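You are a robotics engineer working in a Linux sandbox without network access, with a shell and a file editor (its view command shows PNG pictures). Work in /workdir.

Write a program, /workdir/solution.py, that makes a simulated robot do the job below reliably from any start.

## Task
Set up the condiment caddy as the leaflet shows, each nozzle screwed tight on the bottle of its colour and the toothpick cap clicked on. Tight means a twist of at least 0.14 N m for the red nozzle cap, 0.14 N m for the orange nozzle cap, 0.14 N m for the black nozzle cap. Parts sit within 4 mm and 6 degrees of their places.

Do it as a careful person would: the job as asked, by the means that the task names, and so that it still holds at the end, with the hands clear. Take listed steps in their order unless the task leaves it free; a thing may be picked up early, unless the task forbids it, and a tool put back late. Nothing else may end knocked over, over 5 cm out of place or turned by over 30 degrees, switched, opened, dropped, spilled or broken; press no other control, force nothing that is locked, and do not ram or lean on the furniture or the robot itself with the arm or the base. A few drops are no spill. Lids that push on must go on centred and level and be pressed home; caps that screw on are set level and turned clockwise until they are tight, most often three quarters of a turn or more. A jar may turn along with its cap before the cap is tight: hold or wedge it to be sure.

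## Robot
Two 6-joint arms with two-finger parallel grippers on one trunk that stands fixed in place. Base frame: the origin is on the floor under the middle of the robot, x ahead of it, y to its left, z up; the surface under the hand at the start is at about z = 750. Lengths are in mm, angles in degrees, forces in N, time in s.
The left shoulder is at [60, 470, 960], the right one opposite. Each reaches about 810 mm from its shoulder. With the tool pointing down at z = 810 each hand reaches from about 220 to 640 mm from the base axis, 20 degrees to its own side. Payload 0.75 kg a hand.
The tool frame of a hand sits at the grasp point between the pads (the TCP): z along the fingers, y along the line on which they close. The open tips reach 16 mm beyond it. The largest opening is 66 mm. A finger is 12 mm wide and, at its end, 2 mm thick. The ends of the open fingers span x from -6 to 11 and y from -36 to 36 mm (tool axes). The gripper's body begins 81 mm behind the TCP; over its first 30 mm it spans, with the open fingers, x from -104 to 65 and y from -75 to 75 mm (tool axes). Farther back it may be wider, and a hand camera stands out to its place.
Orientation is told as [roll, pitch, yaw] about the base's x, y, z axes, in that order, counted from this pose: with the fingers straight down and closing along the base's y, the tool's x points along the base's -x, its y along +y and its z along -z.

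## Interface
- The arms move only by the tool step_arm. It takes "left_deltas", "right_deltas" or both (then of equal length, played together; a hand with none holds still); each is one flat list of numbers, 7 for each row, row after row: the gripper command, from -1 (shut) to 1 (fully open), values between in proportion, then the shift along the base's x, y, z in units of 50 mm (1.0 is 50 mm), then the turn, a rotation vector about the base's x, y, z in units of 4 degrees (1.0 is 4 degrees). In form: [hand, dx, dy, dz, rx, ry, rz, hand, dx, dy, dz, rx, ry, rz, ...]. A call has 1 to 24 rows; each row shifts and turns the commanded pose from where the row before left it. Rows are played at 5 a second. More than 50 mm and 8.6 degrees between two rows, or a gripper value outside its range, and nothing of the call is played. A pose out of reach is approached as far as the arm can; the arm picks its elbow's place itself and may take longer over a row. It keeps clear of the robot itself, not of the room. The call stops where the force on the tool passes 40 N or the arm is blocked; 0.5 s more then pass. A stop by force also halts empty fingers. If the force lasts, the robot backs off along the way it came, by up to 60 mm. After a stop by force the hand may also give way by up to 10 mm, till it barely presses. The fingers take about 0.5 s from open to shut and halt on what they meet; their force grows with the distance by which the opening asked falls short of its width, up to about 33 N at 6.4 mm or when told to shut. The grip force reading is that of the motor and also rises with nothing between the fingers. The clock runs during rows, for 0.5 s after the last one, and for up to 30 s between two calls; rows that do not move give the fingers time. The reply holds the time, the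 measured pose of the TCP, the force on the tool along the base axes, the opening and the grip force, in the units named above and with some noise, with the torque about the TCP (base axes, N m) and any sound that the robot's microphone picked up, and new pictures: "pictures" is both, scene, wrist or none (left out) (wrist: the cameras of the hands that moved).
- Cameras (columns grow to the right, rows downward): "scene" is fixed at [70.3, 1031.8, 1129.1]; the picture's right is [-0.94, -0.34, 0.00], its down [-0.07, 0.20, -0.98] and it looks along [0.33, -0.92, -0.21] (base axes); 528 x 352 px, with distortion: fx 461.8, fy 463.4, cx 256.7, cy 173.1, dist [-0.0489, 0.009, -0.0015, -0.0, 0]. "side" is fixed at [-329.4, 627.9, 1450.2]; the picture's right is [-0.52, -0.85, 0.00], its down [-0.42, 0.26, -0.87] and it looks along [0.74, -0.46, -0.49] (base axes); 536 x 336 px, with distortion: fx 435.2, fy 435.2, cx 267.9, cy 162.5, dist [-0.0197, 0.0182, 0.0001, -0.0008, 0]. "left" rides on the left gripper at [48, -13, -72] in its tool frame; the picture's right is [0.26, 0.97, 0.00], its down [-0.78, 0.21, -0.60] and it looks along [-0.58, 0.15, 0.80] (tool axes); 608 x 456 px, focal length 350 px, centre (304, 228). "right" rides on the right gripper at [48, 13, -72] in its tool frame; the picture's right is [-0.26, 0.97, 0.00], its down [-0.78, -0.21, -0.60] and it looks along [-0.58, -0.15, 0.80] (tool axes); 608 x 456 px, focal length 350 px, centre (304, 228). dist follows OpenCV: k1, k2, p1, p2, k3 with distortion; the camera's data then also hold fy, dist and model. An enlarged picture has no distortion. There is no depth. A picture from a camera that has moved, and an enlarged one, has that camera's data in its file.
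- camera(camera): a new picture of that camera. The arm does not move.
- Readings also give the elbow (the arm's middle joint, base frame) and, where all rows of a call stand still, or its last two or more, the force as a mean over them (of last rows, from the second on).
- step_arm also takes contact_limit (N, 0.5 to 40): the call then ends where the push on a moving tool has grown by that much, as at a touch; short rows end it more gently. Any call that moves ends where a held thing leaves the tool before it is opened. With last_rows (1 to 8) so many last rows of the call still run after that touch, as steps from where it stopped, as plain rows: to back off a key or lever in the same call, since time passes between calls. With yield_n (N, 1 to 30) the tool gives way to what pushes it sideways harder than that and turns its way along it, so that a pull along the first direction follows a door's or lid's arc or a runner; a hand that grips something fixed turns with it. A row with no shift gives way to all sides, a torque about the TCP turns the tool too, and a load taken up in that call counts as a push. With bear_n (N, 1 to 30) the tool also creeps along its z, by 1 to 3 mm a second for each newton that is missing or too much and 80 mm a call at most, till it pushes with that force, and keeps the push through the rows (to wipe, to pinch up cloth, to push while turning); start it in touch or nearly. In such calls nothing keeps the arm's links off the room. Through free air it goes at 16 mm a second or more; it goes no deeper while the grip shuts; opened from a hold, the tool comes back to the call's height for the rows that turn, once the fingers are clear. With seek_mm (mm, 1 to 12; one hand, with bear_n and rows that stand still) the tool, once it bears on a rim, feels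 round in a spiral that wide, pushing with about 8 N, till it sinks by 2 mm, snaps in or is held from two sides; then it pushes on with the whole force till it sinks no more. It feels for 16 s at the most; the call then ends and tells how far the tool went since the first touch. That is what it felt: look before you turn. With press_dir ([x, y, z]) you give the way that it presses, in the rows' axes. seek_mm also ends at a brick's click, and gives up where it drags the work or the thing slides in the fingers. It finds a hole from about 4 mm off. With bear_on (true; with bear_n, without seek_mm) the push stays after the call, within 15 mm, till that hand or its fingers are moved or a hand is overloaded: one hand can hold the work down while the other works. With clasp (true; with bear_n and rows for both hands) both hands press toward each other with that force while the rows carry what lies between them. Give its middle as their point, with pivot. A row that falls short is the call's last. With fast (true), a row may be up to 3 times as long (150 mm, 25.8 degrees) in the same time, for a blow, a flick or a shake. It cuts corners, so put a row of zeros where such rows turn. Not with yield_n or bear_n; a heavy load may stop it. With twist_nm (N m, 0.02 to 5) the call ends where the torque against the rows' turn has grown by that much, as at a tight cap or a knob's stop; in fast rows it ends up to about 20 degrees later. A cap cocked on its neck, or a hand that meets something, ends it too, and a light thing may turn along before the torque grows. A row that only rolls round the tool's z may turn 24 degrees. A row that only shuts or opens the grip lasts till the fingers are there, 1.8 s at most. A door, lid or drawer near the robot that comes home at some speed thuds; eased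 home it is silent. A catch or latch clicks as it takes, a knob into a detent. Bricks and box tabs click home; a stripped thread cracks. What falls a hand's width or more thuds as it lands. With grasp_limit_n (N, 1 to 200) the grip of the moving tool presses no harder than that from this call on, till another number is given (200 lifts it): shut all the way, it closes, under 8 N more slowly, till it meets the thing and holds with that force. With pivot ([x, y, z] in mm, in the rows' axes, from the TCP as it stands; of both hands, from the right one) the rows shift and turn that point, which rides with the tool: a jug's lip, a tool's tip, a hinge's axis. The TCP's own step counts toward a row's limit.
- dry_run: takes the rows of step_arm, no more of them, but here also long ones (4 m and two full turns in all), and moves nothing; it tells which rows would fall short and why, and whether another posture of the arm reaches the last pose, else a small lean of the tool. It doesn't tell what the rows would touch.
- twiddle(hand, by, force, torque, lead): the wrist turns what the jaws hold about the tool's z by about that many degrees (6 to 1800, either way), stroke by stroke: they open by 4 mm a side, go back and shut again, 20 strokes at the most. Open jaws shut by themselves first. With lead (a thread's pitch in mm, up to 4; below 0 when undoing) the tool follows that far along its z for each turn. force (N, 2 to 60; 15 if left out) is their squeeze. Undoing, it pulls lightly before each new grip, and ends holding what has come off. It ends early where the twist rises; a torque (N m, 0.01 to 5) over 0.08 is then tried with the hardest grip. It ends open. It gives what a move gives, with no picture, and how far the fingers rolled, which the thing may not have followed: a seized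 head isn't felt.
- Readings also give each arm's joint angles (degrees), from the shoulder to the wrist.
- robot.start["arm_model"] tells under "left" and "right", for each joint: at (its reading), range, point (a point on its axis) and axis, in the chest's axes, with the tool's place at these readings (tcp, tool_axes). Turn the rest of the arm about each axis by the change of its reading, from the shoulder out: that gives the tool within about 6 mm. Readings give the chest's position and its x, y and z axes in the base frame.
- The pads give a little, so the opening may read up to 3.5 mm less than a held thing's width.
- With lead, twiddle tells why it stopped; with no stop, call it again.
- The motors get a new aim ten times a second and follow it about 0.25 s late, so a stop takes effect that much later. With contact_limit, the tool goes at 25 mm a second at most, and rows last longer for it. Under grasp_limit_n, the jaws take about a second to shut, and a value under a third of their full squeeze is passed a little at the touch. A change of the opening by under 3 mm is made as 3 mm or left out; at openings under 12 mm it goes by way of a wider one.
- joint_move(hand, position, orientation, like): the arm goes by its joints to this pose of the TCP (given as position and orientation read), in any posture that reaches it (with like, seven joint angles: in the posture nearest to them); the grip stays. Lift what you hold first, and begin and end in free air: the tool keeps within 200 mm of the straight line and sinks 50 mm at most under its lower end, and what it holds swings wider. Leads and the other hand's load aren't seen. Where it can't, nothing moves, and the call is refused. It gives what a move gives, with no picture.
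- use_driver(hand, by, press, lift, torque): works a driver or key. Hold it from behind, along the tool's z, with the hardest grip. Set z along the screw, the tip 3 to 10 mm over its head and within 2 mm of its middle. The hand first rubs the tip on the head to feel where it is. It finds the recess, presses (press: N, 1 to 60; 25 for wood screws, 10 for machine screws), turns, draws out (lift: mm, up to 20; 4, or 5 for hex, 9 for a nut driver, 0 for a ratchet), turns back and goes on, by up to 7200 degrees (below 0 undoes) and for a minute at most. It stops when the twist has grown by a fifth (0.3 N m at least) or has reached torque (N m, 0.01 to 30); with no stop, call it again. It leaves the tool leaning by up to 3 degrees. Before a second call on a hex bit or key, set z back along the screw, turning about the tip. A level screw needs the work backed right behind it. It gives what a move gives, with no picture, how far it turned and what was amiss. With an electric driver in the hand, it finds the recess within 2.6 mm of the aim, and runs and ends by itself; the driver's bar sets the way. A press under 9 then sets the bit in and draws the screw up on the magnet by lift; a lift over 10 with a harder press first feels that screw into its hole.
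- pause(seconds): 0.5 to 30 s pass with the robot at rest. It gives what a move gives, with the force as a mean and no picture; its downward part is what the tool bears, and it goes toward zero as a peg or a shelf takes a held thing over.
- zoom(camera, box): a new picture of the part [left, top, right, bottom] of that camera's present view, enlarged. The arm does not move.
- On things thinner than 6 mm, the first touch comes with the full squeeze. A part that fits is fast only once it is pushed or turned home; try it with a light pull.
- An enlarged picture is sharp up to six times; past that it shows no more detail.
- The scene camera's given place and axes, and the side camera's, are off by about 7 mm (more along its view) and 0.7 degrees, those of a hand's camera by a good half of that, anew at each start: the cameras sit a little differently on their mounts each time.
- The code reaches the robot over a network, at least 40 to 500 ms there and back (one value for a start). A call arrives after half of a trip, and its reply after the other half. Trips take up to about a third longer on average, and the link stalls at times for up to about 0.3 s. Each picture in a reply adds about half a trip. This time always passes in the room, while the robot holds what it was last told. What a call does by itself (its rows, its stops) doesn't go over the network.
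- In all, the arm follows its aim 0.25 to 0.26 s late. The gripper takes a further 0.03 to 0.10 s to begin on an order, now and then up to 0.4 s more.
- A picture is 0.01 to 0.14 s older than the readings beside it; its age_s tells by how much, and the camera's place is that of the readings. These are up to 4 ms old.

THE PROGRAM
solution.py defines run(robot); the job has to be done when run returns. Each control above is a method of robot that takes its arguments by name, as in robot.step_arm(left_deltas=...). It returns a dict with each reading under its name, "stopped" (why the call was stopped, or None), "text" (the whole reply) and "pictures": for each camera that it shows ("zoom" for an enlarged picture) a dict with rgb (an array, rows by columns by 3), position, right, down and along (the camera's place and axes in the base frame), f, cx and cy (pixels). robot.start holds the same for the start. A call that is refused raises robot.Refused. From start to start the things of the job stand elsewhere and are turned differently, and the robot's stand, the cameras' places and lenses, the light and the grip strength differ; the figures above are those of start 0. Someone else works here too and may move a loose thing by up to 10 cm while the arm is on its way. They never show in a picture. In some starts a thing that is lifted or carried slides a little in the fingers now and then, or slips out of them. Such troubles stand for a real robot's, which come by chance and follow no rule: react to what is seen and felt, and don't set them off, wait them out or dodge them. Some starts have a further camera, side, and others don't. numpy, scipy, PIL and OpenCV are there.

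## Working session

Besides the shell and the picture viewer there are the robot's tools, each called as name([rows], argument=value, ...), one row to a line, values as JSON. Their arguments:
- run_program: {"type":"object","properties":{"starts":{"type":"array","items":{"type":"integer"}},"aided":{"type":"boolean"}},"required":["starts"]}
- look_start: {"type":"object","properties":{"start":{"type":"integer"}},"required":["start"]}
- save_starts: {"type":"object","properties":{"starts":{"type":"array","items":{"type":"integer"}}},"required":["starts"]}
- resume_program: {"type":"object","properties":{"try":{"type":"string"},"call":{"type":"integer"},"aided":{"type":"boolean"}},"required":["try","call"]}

Start 0 reads:
time: 0.0
left_position: [391.6, 616.7, 1029.6]
left_orientation: [-0.7, 1.5, 0.1]
left_wrist_force: [-0.2, 0.4, 0.6]
left_wrist_torque: [-0.03, 0.03, 0.0]
left_opening: 65.9
left_grasp_force: 0.0
left_joint angles: [-23.9, 1.9, 0.0, 93.5, 0.0, 86.2, -23.8]
left_elbow: [123.9, 498.0, 1257.9]
right_position: [376.8, -397.7, 1076.8]
right_orientation: [-0.1, 0.7, 0.1]
right_wrist_force: [-0.4, 0.9, -0.2]
right_wrist_torque: [0.02, -0.02, -0.02]
right_opening: 65.9
right_grasp_force: 0.0
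right_joint angles: [12.9, -6.0, 0.0, 93.7, 0.0, 93.1, 12.7]
right_elbow: [87.1, -464.0, 1265.1]
chest position: [0.2, -0.0, 960.0]
chest axes: [[1.0, -0.0002, 0.0], [0.0002, 1.0, 0.0], [0.0, 0.0, 1.0]]
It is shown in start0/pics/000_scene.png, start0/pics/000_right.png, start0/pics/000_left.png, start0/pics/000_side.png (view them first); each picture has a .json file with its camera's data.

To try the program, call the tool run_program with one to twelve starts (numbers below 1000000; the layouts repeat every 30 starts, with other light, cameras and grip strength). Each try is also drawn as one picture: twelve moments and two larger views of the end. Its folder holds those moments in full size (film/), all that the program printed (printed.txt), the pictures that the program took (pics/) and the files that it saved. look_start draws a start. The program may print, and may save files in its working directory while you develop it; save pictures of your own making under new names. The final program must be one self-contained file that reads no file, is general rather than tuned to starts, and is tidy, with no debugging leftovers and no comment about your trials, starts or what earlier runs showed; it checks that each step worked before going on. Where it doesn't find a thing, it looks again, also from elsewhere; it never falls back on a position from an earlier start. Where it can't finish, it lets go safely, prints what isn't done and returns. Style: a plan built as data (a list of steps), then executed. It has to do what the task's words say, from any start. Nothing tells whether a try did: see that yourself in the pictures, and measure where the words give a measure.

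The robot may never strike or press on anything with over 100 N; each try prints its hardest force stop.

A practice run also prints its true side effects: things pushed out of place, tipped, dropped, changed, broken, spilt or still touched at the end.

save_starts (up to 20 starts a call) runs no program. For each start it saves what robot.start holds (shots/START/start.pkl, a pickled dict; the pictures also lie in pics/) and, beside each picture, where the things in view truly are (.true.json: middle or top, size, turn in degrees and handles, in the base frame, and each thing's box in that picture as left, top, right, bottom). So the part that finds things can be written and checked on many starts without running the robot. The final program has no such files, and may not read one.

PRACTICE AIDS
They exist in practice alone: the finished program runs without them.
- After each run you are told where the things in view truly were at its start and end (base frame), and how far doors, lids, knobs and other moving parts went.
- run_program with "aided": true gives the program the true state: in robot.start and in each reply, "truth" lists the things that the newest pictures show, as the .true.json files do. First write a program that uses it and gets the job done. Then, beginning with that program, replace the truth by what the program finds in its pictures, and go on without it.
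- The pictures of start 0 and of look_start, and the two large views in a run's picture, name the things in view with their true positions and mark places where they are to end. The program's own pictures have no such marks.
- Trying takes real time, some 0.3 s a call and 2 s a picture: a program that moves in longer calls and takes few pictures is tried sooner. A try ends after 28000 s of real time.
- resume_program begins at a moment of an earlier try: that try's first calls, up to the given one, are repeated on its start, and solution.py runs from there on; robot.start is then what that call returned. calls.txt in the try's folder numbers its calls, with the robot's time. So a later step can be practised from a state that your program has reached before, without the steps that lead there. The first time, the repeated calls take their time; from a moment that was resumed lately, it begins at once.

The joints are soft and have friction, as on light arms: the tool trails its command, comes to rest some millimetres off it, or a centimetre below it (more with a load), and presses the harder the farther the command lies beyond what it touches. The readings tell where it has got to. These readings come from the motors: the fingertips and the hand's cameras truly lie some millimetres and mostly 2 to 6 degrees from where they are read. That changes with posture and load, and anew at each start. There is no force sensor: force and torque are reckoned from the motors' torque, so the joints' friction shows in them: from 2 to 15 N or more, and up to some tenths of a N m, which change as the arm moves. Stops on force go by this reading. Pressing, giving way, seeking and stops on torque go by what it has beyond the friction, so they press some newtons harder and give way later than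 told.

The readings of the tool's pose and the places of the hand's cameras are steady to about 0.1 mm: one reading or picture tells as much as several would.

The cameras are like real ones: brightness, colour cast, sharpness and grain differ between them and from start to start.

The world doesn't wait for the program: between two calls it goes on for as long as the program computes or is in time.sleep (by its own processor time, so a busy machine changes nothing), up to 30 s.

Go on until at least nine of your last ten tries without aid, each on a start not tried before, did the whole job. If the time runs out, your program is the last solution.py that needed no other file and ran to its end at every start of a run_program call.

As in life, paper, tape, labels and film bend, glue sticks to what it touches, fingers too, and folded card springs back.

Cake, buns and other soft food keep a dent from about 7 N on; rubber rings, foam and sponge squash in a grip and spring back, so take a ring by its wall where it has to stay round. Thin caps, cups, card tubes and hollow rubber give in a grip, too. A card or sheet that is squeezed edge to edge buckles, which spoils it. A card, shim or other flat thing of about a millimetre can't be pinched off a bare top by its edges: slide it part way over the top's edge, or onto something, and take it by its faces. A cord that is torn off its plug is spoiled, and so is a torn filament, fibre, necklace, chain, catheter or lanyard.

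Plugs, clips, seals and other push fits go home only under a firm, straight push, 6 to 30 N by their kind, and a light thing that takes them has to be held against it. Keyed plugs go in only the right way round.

```bash
cd /workdir; ls -laR . | head -50; cat start0/pics/*.json; nproc; free -g; python3 -c "import cv2, scipy, numpy; print(cv2.__version__, scipy.__version__, numpy.__version__)"; pip list 2>/dev/null
```

```text
.:
total 16
drwxr-xr-x  4 agent agent 4096 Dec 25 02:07 .
drwxr-xr-x 22 root  root  4096 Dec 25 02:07 ..
drwxr-xr-x  2 agent agent 4096 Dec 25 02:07 pics
drwxr-xr-x  3 agent agent 4096 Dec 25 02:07 start0

./pics:
total 8
drwxr-xr-x 2 agent agent 4096 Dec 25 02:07 .
drwxr-xr-x 4 agent agent 4096 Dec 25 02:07 ..

./start0:
total 12
drwxr-xr-x 3 agent agent 4096 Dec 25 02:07 .
drwxr-xr-x 4 agent agent 4096 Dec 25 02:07 ..
drwxr-xr-x 2 agent agent 4096 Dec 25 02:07 pics

./start0/pics:
total 1292
drwxr-xr-x 2 agent agent   4096 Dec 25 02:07 .
drwxr-xr-x 3 agent agent   4096 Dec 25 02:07 ..
-rw-r--r-- 1 agent agent    195 Jan  1  1970 000_left.json
-rw-r--r-- 1 agent agent 366479 Jan  1  1970 000_left.png
-rw-r--r-- 1 agent agent    198 Jan  1  1970 000_right.json
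-rw-r--r-- 1 agent agent 346559 Jan  1  1970 000_right.png
-rw-r--r-- 1 agent agent    272 Jan  1  1970 000_scene.json
-rw-r--r-- 1 agent agent 295137 Jan  1  1970 000_scene.png
-rw-r--r-- 1 agent agent    277 Jan  1  1970 000_side.json
-rw-r--r-- 1 agent agent 282182 Jan  1  1970 000_side.png
{"position": [344.9, 604.4, 1103.4], "right": [-0.2589, 0.9659, -0.0074], "down": [0.79, 0.2161, 0.5738], "along": [0.5557, 0.1427, -0.8191], "f": 350.2, "cx": 304.0, "cy": 228.0, "age_s": 0.036}{"position": [329.7, -384.8, 1149.8], "right": [0.255, 0.9669, -0.0081], "down": [0.7838, -0.2018, 0.5874], "along": [0.5663, -0.1562, -0.8093], "f": 350.2, "cx": 304.0, "cy": 228.0, "age_s": 0.029}{"position": [70.3, 1031.8, 1129.1], "right": [-0.9416, -0.3367, 0.0], "down": [-0.071, 0.1984, -0.9775], "along": [0.3291, -0.9205, -0.2107], "f": 461.8, "cx": 256.7, "cy": 173.1, "fy": 463.4, "dist": [-0.0489, 0.009, -0.0015, -0.0, 0], "model": "radial", "age_s": 0.034}{"position": [-329.4, 627.9, 1450.2], "right": [-0.5237, -0.8519, 0.0], "down": [-0.4169, 0.2563, -0.8721], "along": [0.7429, -0.4567, -0.4894], "f": 435.2, "cx": 267.9, "cy": 162.5, "fy": 435.2, "dist": [-0.0197, 0.0182, 0.0001, -0.0008, 0], "model": "radial", "age_s": 0.039}2
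               total        used        free      shared  buff/cache   available
Mem:               3           0           3           0           0           3
Swap:              0           0           0
4.12.0 1.16.1 2.3.5
```

View /workdir/start0/pics/000_scene.png

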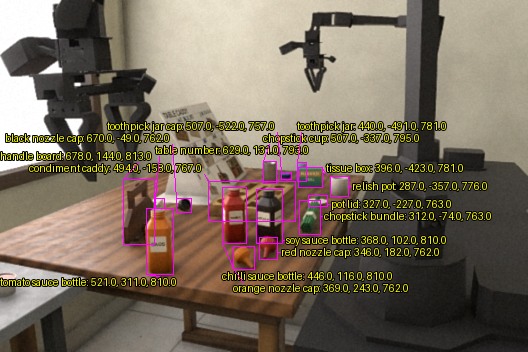

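View /workdir/start0/pics/000_right.png

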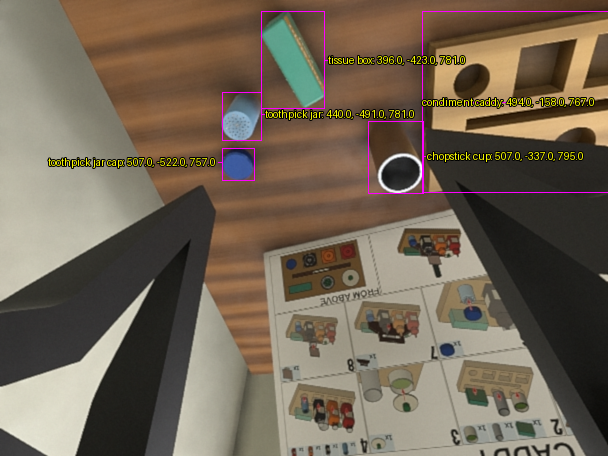

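View /workdir/start0/pics/000_left.png

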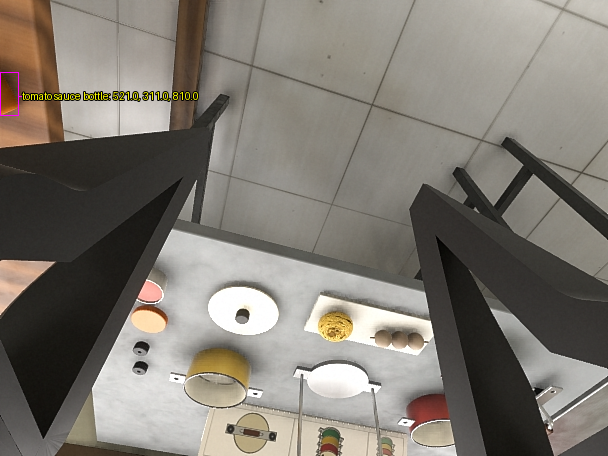

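View /workdir/start0/pics/000_side.png

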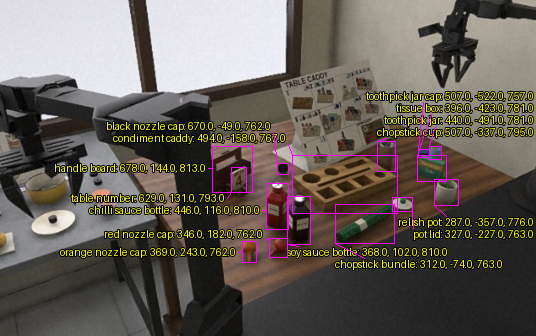

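save_starts(starts=[0,1,2,3,4,5,6,7,8,9,10,11,12,13,14,15,16,17,18,19])

```text
shots/0: start.pkl, pics/000_scene.true.json, pics/000_right.true.json, pics/000_left.true.json, pics/000_side.true.json
shots/1: start.pkl, pics/000_scene.true.json, pics/000_right.true.json, pics/000_left.true.json, pics/000_side.true.json
shots/2: start.pkl, pics/000_scene.true.json, pics/000_right.true.json, pics/000_left.true.json, pics/000_side.true.json
shots/3: start.pkl, pics/000_scene.true.json, pics/000_right.true.json, pics/000_left.true.json, pics/000_side.true.json
shots/4: start.pkl, pics/000_scene.true.json, pics/000_right.true.json, pics/000_left.true.json, pics/000_side.true.json
shots/5: start.pkl, pics/000_scene.true.json, pics/000_right.true.json, pics/000_left.true.json, pics/000_side.true.json
shots/6: start.pkl, pics/000_scene.true.json, pics/000_right.true.json, pics/000_left.true.json, pics/000_side.true.json
shots/7: start.pkl, pics/000_scene.true.json, pics/000_right.true.json, pics/000_left.true.json, pics/000_side.true.json
shots/8: start.pkl, pics/000_scene.true.json, pics/000_right.true.json, pics/000_left.true.json, pics/000_side.true.json
shots/9: start.pkl, pics/000_scene.true.json, pics/000_right.true.json, pics/000_left.true.json, pics/000_side.true.json
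shots/10: start.pkl, pics/000_scene.true.json, pics/000_right.true.json, pics/000_left.true.json, pics/000_side.true.json
shots/11: start.pkl, pics/000_scene.true.json, pics/000_right.true.json, pics/000_left.true.json, pics/000_side.true.json
shots/12: start.pkl, pics/000_scene.true.json, pics/000_right.true.json, pics/000_left.true.json, pics/000_side.true.json
shots/13: start.pkl, pics/000_scene.true.json, pics/000_right.true.json, pics/000_left.true.json, pics/000_side.true.json
shots/14: start.pkl, pics/000_scene.true.json, pics/000_right.true.json, pics/000_left.true.json, pics/000_side.true.json
shots/15: start.pkl, pics/000_scene.true.json, pics/000_right.true.json, pics/000_left.true.json, pics/000_side.true.json
shots/16: start.pkl, pics/000_scene.true.json, pics/000_right.true.json, pics/000_left.true.json, pics/000_side.true.json
shots/17: start.pkl, pics/000_scene.true.json, pics/000_right.true.json, pics/000_left.true.json, pics/000_side.true.json
shots/18: start.pkl, pics/000_scene.true.json, pics/000_right.true.json, pics/000_left.true.json, pics/000_side.true.json
shots/19: start.pkl, pics/000_scene.true.json, pics/000_right.true.json, pics/000_left.true.json, pics/000_side.true.json
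```

```bash
cd /workdir; ls shots/0 shots/0/pics; for f in shots/0/pics/*.true.json; do echo $f; cat $f; echo; done; python3 -c "
import pickle
d=pickle.load(open('shots/0/start.pkl','rb'))
for k,v in d.items():
    if k=='pictures':
        for c,p in v.items(): print(c,{a:(b if a!='rgb' else b.shape) for a,b in p.items()})
    else: print(k,repr(v))
"
```

```text
shots/0:
pics
start.pkl

shots/0/pics:
000_left.json
000_left.png
000_left.true.json
000_right.json
000_right.png
000_right.true.json
000_scene.json
000_scene.png
000_scene.true.json
000_side.json
000_side.png
000_side.true.json
shots/0/pics/000_left.true.json
{"time_s": 0.0, "things": [{"name": "condiment caddy", "centre": [494.0, -158.0, 767.0], "size": [270.0, 160.0, 34.0], "yaw": -91.0, "tilt": 0, "foot_top_z": [750.0, 784.0]}, {"name": "handle board", "centre": [678.0, 144.0, 813.0], "size": [198.0, 12.0, 110.0], "yaw": -74.0, "tilt": 0, "foot_top_z": [758.0, 868.0]}, {"name": "table number", "centre": [629.0, 131.0, 793.0], "size": [56.0, 4.0, 70.0], "yaw": -74.0, "tilt": 0, "foot_top_z": [758.0, 828.0]}, {"name": "chilli sauce bottle", "centre": [446.0, 116.0, 810.0], "size": [46.0, 46.0, 120.0], "yaw": 122.0, "tilt": 0, "foot_top_z": [750.0, 870.0]}, {"name": "tomato sauce bottle", "centre": [521.0, 311.0, 810.0], "size": [46.0, 46.0, 120.0], "yaw": 25.0, "tilt": 0, "foot_top_z": [750.0, 870.0], "box": [0, 72, 18, 115]}, {"name": "soy sauce bottle", "centre": [368.0, 102.0, 810.0], "size": [46.0, 46.0, 120.0], "yaw": -12.0, "tilt": 0, "foot_top_z": [750.0, 870.0]}, {"name": "relish pot", "centre": [287.0, -357.0, 776.0], "size": [54.0, 54.0, 52.0], "yaw": -63.0, "tilt": 0, "foot_top_z": [750.0, 802.0]}, {"name": "pot lid", "centre": [327.0, -227.0, 763.0], "size": [55.0, 55.0, 26.0], "yaw": 86.0, "tilt":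 0, "foot_top_z": [750.0, 776.0]}, {"name": "chopstick cup", "centre": [507.0, -337.0, 795.0], "size": [44.0, 44.0, 90.0], "yaw": 16.0, "tilt": 0, "foot_top_z": [750.0, 840.0]}, {"name": "chopstick bundle", "centre": [312.0, -74.0, 763.0], "size": [31.0, 27.0, 200.0], "yaw": -173.0, "tilt": 90, "foot_top_z": [750.0, 777.0]}, {"name": "toothpick jar", "centre": [440.0, -491.0, 781.0], "size": [32.0, 32.0, 62.0], "yaw": 49.0, "tilt": 0, "foot_top_z": [750.0, 812.0]}, {"name": "tissue box", "centre": [396.0, -423.0, 781.0], "size": [76.0, 24.0, 62.0], "yaw": 19.0, "tilt": 0, "foot_top_z": [750.0, 812.0]}, {"name": "red nozzle cap", "centre": [346.0, 182.0, 762.0], "size": [34.0, 34.0, 44.0], "yaw": 97.0, "tilt": 116, "foot_top_z": [737.0, 787.0]}, {"name": "orange nozzle cap", "centre": [369.0, 243.0, 762.0], "size": [34.0, 34.0, 44.0], "yaw": 152.0, "tilt": 116, "foot_top_z": [737.0, 787.0]}, {"name": "black nozzle cap", "centre": [670.0, -49.0, 762.0], "size": [34.0, 34.0, 44.0], "yaw": -26.0, "tilt": 116, "foot_top_z": [737.0, 787.0]}, {"name": "toothpick jar cap", "centre": [507.0, -522.0, 757.0], "size": [38.0, 38.0, 15.0], "yaw": -179.0, "tilt": 0, "foot_top_z": [750.0, 765.0]}]}
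shots/0/pics/000_right.true.json
{"time_s": 0.0, "things": [{"name": "condiment caddy", "centre": [494.0, -158.0, 767.0], "size": [270.0, 160.0, 34.0], "yaw": -91.0, "tilt": 0, "foot_top_z": [750.0, 784.0], "box": [422, 11, 608, 192]}, {"name": "handle board", "centre": [678.0, 144.0, 813.0], "size": [198.0, 12.0, 110.0], "yaw": -74.0, "tilt": 0, "foot_top_z": [758.0, 868.0]}, {"name": "table number", "centre": [629.0, 131.0, 793.0], "size": [56.0, 4.0, 70.0], "yaw": -74.0, "tilt": 0, "foot_top_z": [758.0, 828.0]}, {"name": "chilli sauce bottle", "centre": [446.0, 116.0, 810.0], "size": [46.0, 46.0, 120.0], "yaw": 122.0, "tilt": 0, "foot_top_z": [750.0, 870.0]}, {"name": "tomato sauce bottle", "centre": [521.0, 311.0, 810.0], "size": [46.0, 46.0, 120.0], "yaw": 25.0, "tilt": 0, "foot_top_z": [750.0, 870.0]}, {"name": "soy sauce bottle", "centre": [368.0, 102.0, 810.0], "size": [46.0, 46.0, 120.0], "yaw": -12.0, "tilt": 0, "foot_top_z": [750.0, 870.0]}, {"name": "relish pot", "centre": [287.0, -357.0, 776.0], "size": [54.0, 54.0, 52.0], "yaw": -63.0, "tilt": 0, "foot_top_z": [750.0, 802.0]}, {"name": "pot lid", "centre": [327.0, -227.0, 763.0], "size": [55.0, 55.0, 26.0], "yaw": 86.0, "tilt": 0, "foot_top_z": [750.0, 776.0]}, {"name": "chopstick cup", "centre": [507.0, -337.0, 795.0], "size": [44.0, 44.0, 90.0], "yaw": 16.0, "tilt": 0, "foot_top_z": [750.0, 840.0], "box": [368, 121, 423, 193]}, {"name": "chopstick bundle", "centre": [312.0, -74.0, 763.0], "size": [31.0, 27.0, 200.0], "yaw": -173.0, "tilt": 90, "foot_top_z": [750.0, 777.0]}, {"name": "toothpick jar", "centre": [440.0, -491.0, 781.0], "size": [32.0, 32.0, 62.0], "yaw": 49.0, "tilt": 0, "foot_top_z": [750.0, 812.0], "box": [222, 92, 261, 140]}, {"name": "tissue box", "centre": [396.0, -423.0, 781.0], "size":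 [76.0, 24.0, 62.0], "yaw": 19.0, "tilt": 0, "foot_top_z": [750.0, 812.0], "box": [261, 11, 324, 108]}, {"name": "red nozzle cap", "centre": [346.0, 182.0, 762.0], "size": [34.0, 34.0, 44.0], "yaw": 97.0, "tilt": 116, "foot_top_z": [737.0, 787.0]}, {"name": "orange nozzle cap", "centre": [369.0, 243.0, 762.0], "size": [34.0, 34.0, 44.0], "yaw": 152.0, "tilt": 116, "foot_top_z": [737.0, 787.0]}, {"name": "black nozzle cap", "centre": [670.0, -49.0, 762.0], "size": [34.0, 34.0, 44.0], "yaw": -26.0, "tilt": 116, "foot_top_z": [737.0, 787.0]}, {"name": "toothpick jar cap", "centre": [507.0, -522.0, 757.0], "size": [38.0, 38.0, 15.0], "yaw": -179.0, "tilt": 0, "foot_top_z": [750.0, 765.0], "box": [222, 148, 254, 180]}]}
shots/0/pics/000_scene.true.json
{"time_s": 0.0, "things": [{"name": "condiment caddy", "centre": [494.0, -158.0, 767.0], "size": [270.0, 160.0, 34.0], "yaw": -91.0, "tilt": 0, "foot_top_z": [750.0, 784.0], "box": [208, 181, 295, 221]}, {"name": "handle board", "centre": [678.0, 144.0, 813.0], "size": [198.0, 12.0, 110.0], "yaw": -74.0, "tilt": 0, "foot_top_z": [758.0, 868.0], "box": [123, 179, 154, 244]}, {"name": "table number", "centre": [629.0, 131.0, 793.0], "size": [56.0, 4.0, 70.0], "yaw": -74.0, "tilt": 0, "foot_top_z": [758.0, 828.0], "box": [155, 198, 164, 208]}, {"name": "chilli sauce bottle", "centre": [446.0, 116.0, 810.0], "size": [46.0, 46.0, 120.0], "yaw": 122.0, "tilt": 0, "foot_top_z": [750.0, 870.0], "box": [222, 187, 246, 243]}, {"name": "tomato sauce bottle", "centre": [521.0, 311.0, 810.0], "size": [46.0, 46.0, 120.0], "yaw": 25.0, "tilt": 0, "foot_top_z": [750.0, 870.0], "box": [146, 208, 173, 274]}, {"name": "soy sauce bottle", "centre": [368.0, 102.0, 810.0], "size": [46.0, 46.0, 120.0], "yaw": -12.0, "tilt": 0, "foot_top_z": [750.0, 870.0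], "box": [256, 189, 282, 243]}, {"name": "relish pot", "centre": [287.0, -357.0, 776.0], "size": [54.0, 54.0, 52.0], "yaw": -63.0, "tilt": 0, "foot_top_z": [750.0, 802.0], "box": [330, 176, 348, 196]}, {"name": "pot lid", "centre": [327.0, -227.0, 763.0], "size": [55.0, 55.0, 26.0], "yaw": 86.0, "tilt": 0, "foot_top_z": [750.0, 776.0], "box": [308, 195, 327, 206]}, {"name": "chopstick cup", "centre": [507.0, -337.0, 795.0], "size": [44.0, 44.0, 90.0], "yaw": 16.0, "tilt": 0, "foot_top_z": [750.0, 840.0], "box": [263, 161, 276, 183]}, {"name": "chopstick bundle", "centre": [312.0, -74.0, 763.0], "size": [31.0, 27.0, 200.0], "yaw": -173.0, "tilt": 90, "foot_top_z": [750.0, 777.0], "box": [299, 200, 320, 234]}, {"name": "toothpick jar", "centre": [440.0, -491.0, 781.0], "size": [32.0, 32.0, 62.0], "yaw": 49.0, "tilt": 0, "foot_top_z": [750.0, 812.0], "box": [297, 162, 306, 181]}, {"name": "tissue box", "centre": [396.0, -423.0, 781.0], "size": [76.0, 24.0, 62.0], "yaw": 19.0, "tilt": 0, "foot_top_z": [750.0, 812.0], "box": [298, 167, 322, 187]}, {"name": "red nozzle cap", "centre": [346.0, 182.0, 762.0], "size": [34.0, 34.0, 44.0], "yaw": 97.0, "tilt": 116, "foot_top_z": [737.0, 787.0], "box": [259, 237, 277, 259]}, {"name": "orange nozzle cap", "centre": [369.0, 243.0, 762.0], "size": [34.0, 34.0, 44.0], "yaw": 152.0, "tilt": 116, "foot_top_z": [737.0, 787.0], "box": [233, 246, 254, 269]}, {"name": "black nozzle cap", "centre": [670.0, -49.0, 762.0], "size": [34.0, 34.0, 44.0], "yaw": -26.0, "tilt": 116, "foot_top_z": [737.0, 787.0], "box": [176, 198, 191, 212]}, {"name": "toothpick jar cap", "centre": [507.0, -522.0, 757.0], "size": [38.0, 38.0, 15.0], "yaw": -179.0, "tilt": 0, "foot_top_z": [750.0, 765.0], "box": [281, 172, 291, 179]}]}
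shots/0/pics/000_side.true.json
{"time_s": 0.0, "things": [{"name": "condiment caddy", "centre": [494.0, -158.0, 767.0], "size": [270.0, 160.0, 34.0], "yaw": -91.0, "tilt": 0, "foot_top_z": [750.0, 784.0], "box": [292, 155, 397, 213]}, {"name": "handle board", "centre": [678.0, 144.0, 813.0], "size": [198.0, 12.0, 110.0], "yaw": -74.0, "tilt": 0, "foot_top_z": [758.0, 868.0], "box": [212, 146, 252, 192]}, {"name": "table number", "centre": [629.0, 131.0, 793.0], "size": [56.0, 4.0, 70.0], "yaw": -74.0, "tilt": 0, "foot_top_z": [758.0, 828.0], "box": [231, 167, 246, 192]}, {"name": "chilli sauce bottle", "centre": [446.0, 116.0, 810.0], "size": [46.0, 46.0, 120.0], "yaw": 122.0, "tilt": 0, "foot_top_z": [750.0, 870.0], "box": [266, 183, 288, 229]}, {"name": "tomato sauce bottle", "centre": [521.0, 311.0, 810.0], "size": [46.0, 46.0, 120.0], "yaw": 25.0, "tilt": 0, "foot_top_z": [750.0, 870.0]}, {"name": "soy sauce bottle", "centre": [368.0, 102.0, 810.0], "size": [46.0, 46.0, 120.0], "yaw": -12.0, "tilt": 0, "foot_top_z": [750.0, 870.0], "box": [287, 196, 310, 244]}, {"name": "relish pot", "centre": [287.0, -357.0, 776.0], "size": [54.0, 54.0, 52.0], "yaw": -63.0, "tilt": 0, "foot_top_z": [750.0, 802.0], "box": [434, 179, 458, 205]}, {"name": "pot lid", "centre": [327.0, -227.0, 763.0], "size": [55.0, 55.0, 26.0], "yaw": 86.0, "tilt": 0, "foot_top_z": [750.0, 776.0], "box": [392, 197, 412, 211]}, {"name": "chopstick cup", "centre": [507.0, -337.0, 795.0], "size": [44.0, 44.0, 90.0], "yaw": 16.0, "tilt": 0, "foot_top_z": [750.0, 840.0], "box": [377, 141, 395, 171]}, {"name": "chopstick bundle", "centre": [312.0, -74.0, 763.0], "size": [31.0, 27.0, 200.0], "yaw": -173.0, "tilt": 90, "foot_top_z": [750.0, 777.0], "box": [335, 204, 394, 243]}, {"name": "toothpick jar", "centre":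 [440.0, -491.0, 781.0], "size": [32.0, 32.0, 62.0], "yaw": 49.0, "tilt": 0, "foot_top_z": [750.0, 812.0], "box": [429, 146, 441, 159]}, {"name": "tissue box", "centre": [396.0, -423.0, 781.0], "size": [76.0, 24.0, 62.0], "yaw": 19.0, "tilt": 0, "foot_top_z": [750.0, 812.0], "box": [417, 155, 446, 181]}, {"name": "red nozzle cap", "centre": [346.0, 182.0, 762.0], "size": [34.0, 34.0, 44.0], "yaw": 97.0, "tilt": 116, "foot_top_z": [737.0, 787.0], "box": [269, 238, 287, 257]}, {"name": "orange nozzle cap", "centre": [369.0, 243.0, 762.0], "size": [34.0, 34.0, 44.0], "yaw": 152.0, "tilt": 116, "foot_top_z": [737.0, 787.0], "box": [242, 241, 256, 262]}, {"name": "black nozzle cap", "centre": [670.0, -49.0, 762.0], "size": [34.0, 34.0, 44.0], "yaw": -26.0, "tilt": 116, "foot_top_z": [737.0, 787.0], "box": [277, 163, 288, 174]}, {"name": "toothpick jar cap", "centre": [507.0, -522.0, 757.0], "size": [38.0, 38.0, 15.0], "yaw": -179.0, "tilt": 0, "foot_top_z": [750.0, 765.0], "box": [418, 149, 429, 157]}]}
stopped None
text 'time: 0.0\nleft_position: [391.6, 616.7, 1029.6]\nleft_orientation: [-0.7, 1.5, 0.1]\nleft_wrist_force: [-0.2, 0.4, 0.6]\nleft_wrist_torque: [-0.03, 0.03, 0.0]\nleft_opening: 65.9\nleft_grasp_force: 0.0\nleft_joint angles: [-23.9, 1.9, 0.0, 93.5, 0.0, 86.2, -23.8]\nleft_elbow: [123.9, 498.0, 1257.9]\nright_position: [376.8, -397.7, 1076.8]\nright_orientation: [-0.1, 0.7, 0.1]\nright_wrist_force: [-0.4, 0.9, -0.2]\nright_wrist_torque: [0.02, -0.02, -0.02]\nright_opening: 65.9\nright_grasp_force: 0.0\nright_joint angles: [12.9, -6.0, 0.0, 93.7, 0.0, 93.1, 12.7]\nright_elbow: [87.1, -464.0, 1265.1]\nchest position: [0.2, -0.0, 960.0]\nchest axes: [[1.0, -0.0002, 0.0], [0.0002, 1.0, 0.0], [0.0, 0.0, 1.0]]'
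time 0.0
left_position [391.6, 616.7, 1029.6]
left_orientation [-0.7, 1.5, 0.1]
left_wrist_force [-0.2, 0.4, 0.6]
left_wrist_torque [-0.03, 0.03, 0.0]
left_opening 65.9
left_grasp_force 0.0
left_joint angles [-23.9, 1.9, 0.0, 93.5, 0.0, 86.2, -23.8]
left_elbow [123.9, 498.0, 1257.9]
right_position [376.8, -397.7, 1076.8]
right_orientation [-0.1, 0.7, 0.1]
right_wrist_force [-0.4, 0.9, -0.2]
right_wrist_torque [0.02, -0.02, -0.02]
right_opening 65.9
right_grasp_force 0.0
right_joint angles [12.9, -6.0, 0.0, 93.7, 0.0, 93.1, 12.7]
right_elbow [87.1, -464.0, 1265.1]
chest position [0.2, -0.0, 960.0]
chest axes [[1.0, -0.0002, 0.0], [0.0002, 1.0, 0.0], [0.0, 0.0, 1.0]]
scene {'position': array([  70.3, 1031.8, 1129.1]), 'right': array([-0.9416, -0.3367,  0.    ]), 'down': array([-0.071 ,  0.1984, -0.9775]), 'along': array([ 0.3291, -0.9205, -0.2107]), 'f': 461.8, 'cx': 256.7, 'cy': 173.1, 'fy': 463.4, 'dist': array([-0.0489,  0.009 , -0.0015, -0.    ,  0.    ]), 'model': 'radial', 'age_s': 0.034, 'rgb': (352, 528, 3)}
right {'position': array([ 329.7, -384.8, 1149.8]), 'right': array([ 0.255 ,  0.9669, -0.0081]), 'down': array([ 0.7838, -0.2018,  0.5874]), 'along': array([ 0.5663, -0.1562, -0.8093]), 'f': 350.2, 'cx': 304.0, 'cy': 228.0, 'age_s': 0.029, 'rgb': (456, 608, 3)}
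left {'position': array([ 344.9,  604.4, 1103.4]), 'right': array([-0.2589,  0.9659, -0.0074]), 'down': array([0.79  , 0.2161, 0.5738]), 'along': array([ 0.5557,  0.1427, -0.8191]), 'f': 350.2, 'cx': 304.0, 'cy': 228.0, 'age_s': 0.036, 'rgb': (456, 608, 3)}
side {'position': array([-329.4,  627.9, 1450.2]), 'right': array([-0.5237, -0.8519,  0.    ]), 'down': array([-0.4169,  0.2563, -0.8721]), 'along': array([ 0.7429, -0.4567, -0.4894]), 'f': 435.2, 'cx': 267.9, 'cy': 162.5, 'fy': 435.2, 'dist': array([-0.0197,  0.0182,  0.0001, -0.0008,  0.    ]), 'model': 'radial', 'age_s': 0.039, 'rgb': (336, 536, 3)}
arm_model {'left': {'at': [-23.89, 1.93, 0.0, 93.51, 0.03, 86.24, -23.77], 'range': [[-175.0, 175.0], [-104.0, 70.0], [0.0, 0.0], [2.0, 178.0], [-175.0, 175.0], [-105.0, 126.0], [-175.0, 175.0]], 'point': [[60.0, 470.0, -48.0], [60.0, 470.0, 0.0], [60.0, 470.0, 0.0], [123.6, 498.2, 297.8], [305.7, 578.8, 278.9], [396.7, 619.1, 269.4], [393.9, 617.8, 164.7]], 'axis': [[0.0, 0.0, -1.0], [-0.405, 0.9143, 0.0], [0.0, 0.0, 0.0], [-0.405, 0.9143, 0.0], [-0.9102, -0.4031, 0.0947], [-0.405, 0.9143, -0.0004], [0.0265, 0.0122, 0.9996]], 'slides': [False, False, False, False, False, False, False], 'tcp': [391.5, 616.7, 69.7], 'tool_axes': [[-0.9997, -0.0027, 0.0258], [-0.0031, 0.9999, -0.0122], [-0.0257, -0.0122, -0.9996]]}, 'right': {'at': [12.86, -5.98, 0.0, 93.67, 0.03, 93.11, 12.75], 'range': [[-175.0, 175.0], [-104.0, 70.0], [0.0, 0.0], [2.0, 178.0], [-175.0, 175.0], [-105.0, 126.0], [-175.0, 175.0]], 'point': [[60.0, -470.0, -48.1], [60.0, -470.0, 0.0], [60.0, -470.0, 0.0], [87.3, -463.8, 304.6], [282.1, -419.3, 312.6], [379.5, -397.1, 316.7], [378.1, -397.3, 211.9]], 'axis': [[0.0, 0.0, 1.0], [-0.2225, 0.9749, 0.0], [0.0, 0.0, 0.0], [-0.2225, 0.9749, 0.0], [0.9741, 0.2223,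 0.0403], [-0.2225, 0.9749, 0.0005], [-0.0137, -0.0026, -0.9999]], 'slides': [False, False, False, False, False, False, False], 'tcp': [376.8, -397.6, 116.9], 'tool_axes': [[-0.9999, -0.0012, 0.013], [-0.0012, 1.0, -0.0026], [-0.013, -0.0026, -0.9999]]}}
```

save_starts(starts=[20,21,22,23,24,25,26,27,28,29])

```text
shots/20: start.pkl, pics/000_scene.true.json, pics/000_right.true.json, pics/000_left.true.json, pics/000_side.true.json
shots/21: start.pkl, pics/000_scene.true.json, pics/000_right.true.json, pics/000_left.true.json, pics/000_side.true.json
shots/22: start.pkl, pics/000_scene.true.json, pics/000_right.true.json, pics/000_left.true.json, pics/000_side.true.json
shots/23: start.pkl, pics/000_scene.true.json, pics/000_right.true.json, pics/000_left.true.json, pics/000_side.true.json
shots/24: start.pkl, pics/000_scene.true.json, pics/000_right.true.json, pics/000_left.true.json, pics/000_side.true.json
shots/25: start.pkl, pics/000_scene.true.json, pics/000_right.true.json, pics/000_left.true.json, pics/000_side.true.json
shots/26: start.pkl, pics/000_scene.true.json, pics/000_right.true.json, pics/000_left.true.json, pics/000_side.true.json
shots/27: start.pkl, pics/000_scene.true.json, pics/000_right.true.json, pics/000_left.true.json, pics/000_side.true.json
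shots/28: start.pkl, pics/000_scene.true.json, pics/000_right.true.json, pics/000_left.true.json, pics/000_side.true.json
shots/29: start.pkl, pics/000_scene.true.json, pics/000_right.true.json, pics/000_left.true.json, pics/000_side.true.json
```

look_start(start=1)

```text
time: 0.0
left_position: [339.7, 92.2, 968.3]
left_orientation: [0.7, 0.7, -0.3]
left_wrist_force: [0.0, -0.3, -0.2]
left_wrist_torque: [-0.02, -0.02, -0.03]
left_opening: 66.0
left_grasp_force: 0.1
left_joint angles: [53.4, 24.0, 0.0, 74.0, 0.2, 83.0, 53.1]
left_elbow: [164.8, 328.1, 1209.9]
right_position: [320.2, -148.7, 1028.8]
right_orientation: [-0.7, 0.5, 0.2]
right_wrist_force: [-0.1, -0.6, 0.6]
right_wrist_torque: [-0.06, 0.02, 0.01]
right_opening: 66.0
right_grasp_force: 0.1
right_joint angles: [51.0, 11.2, 0.0, 81.5, 0.0, 88.2, 50.7]
right_elbow: [133.1, -379.0, 1243.1]
chest position: [-0.0, -0.1, 960.1]
chest axes: [[1.0, -0.0002, 0.0], [0.0002, 1.0, 0.0], [0.0, 0.0, 1.0]]
pictures: runs/003_start1/pics/000_scene.png, runs/003_start1/pics/000_right.png, runs/003_start1/pics/000_left.png, runs/003_start1/pics/000_side.png
```

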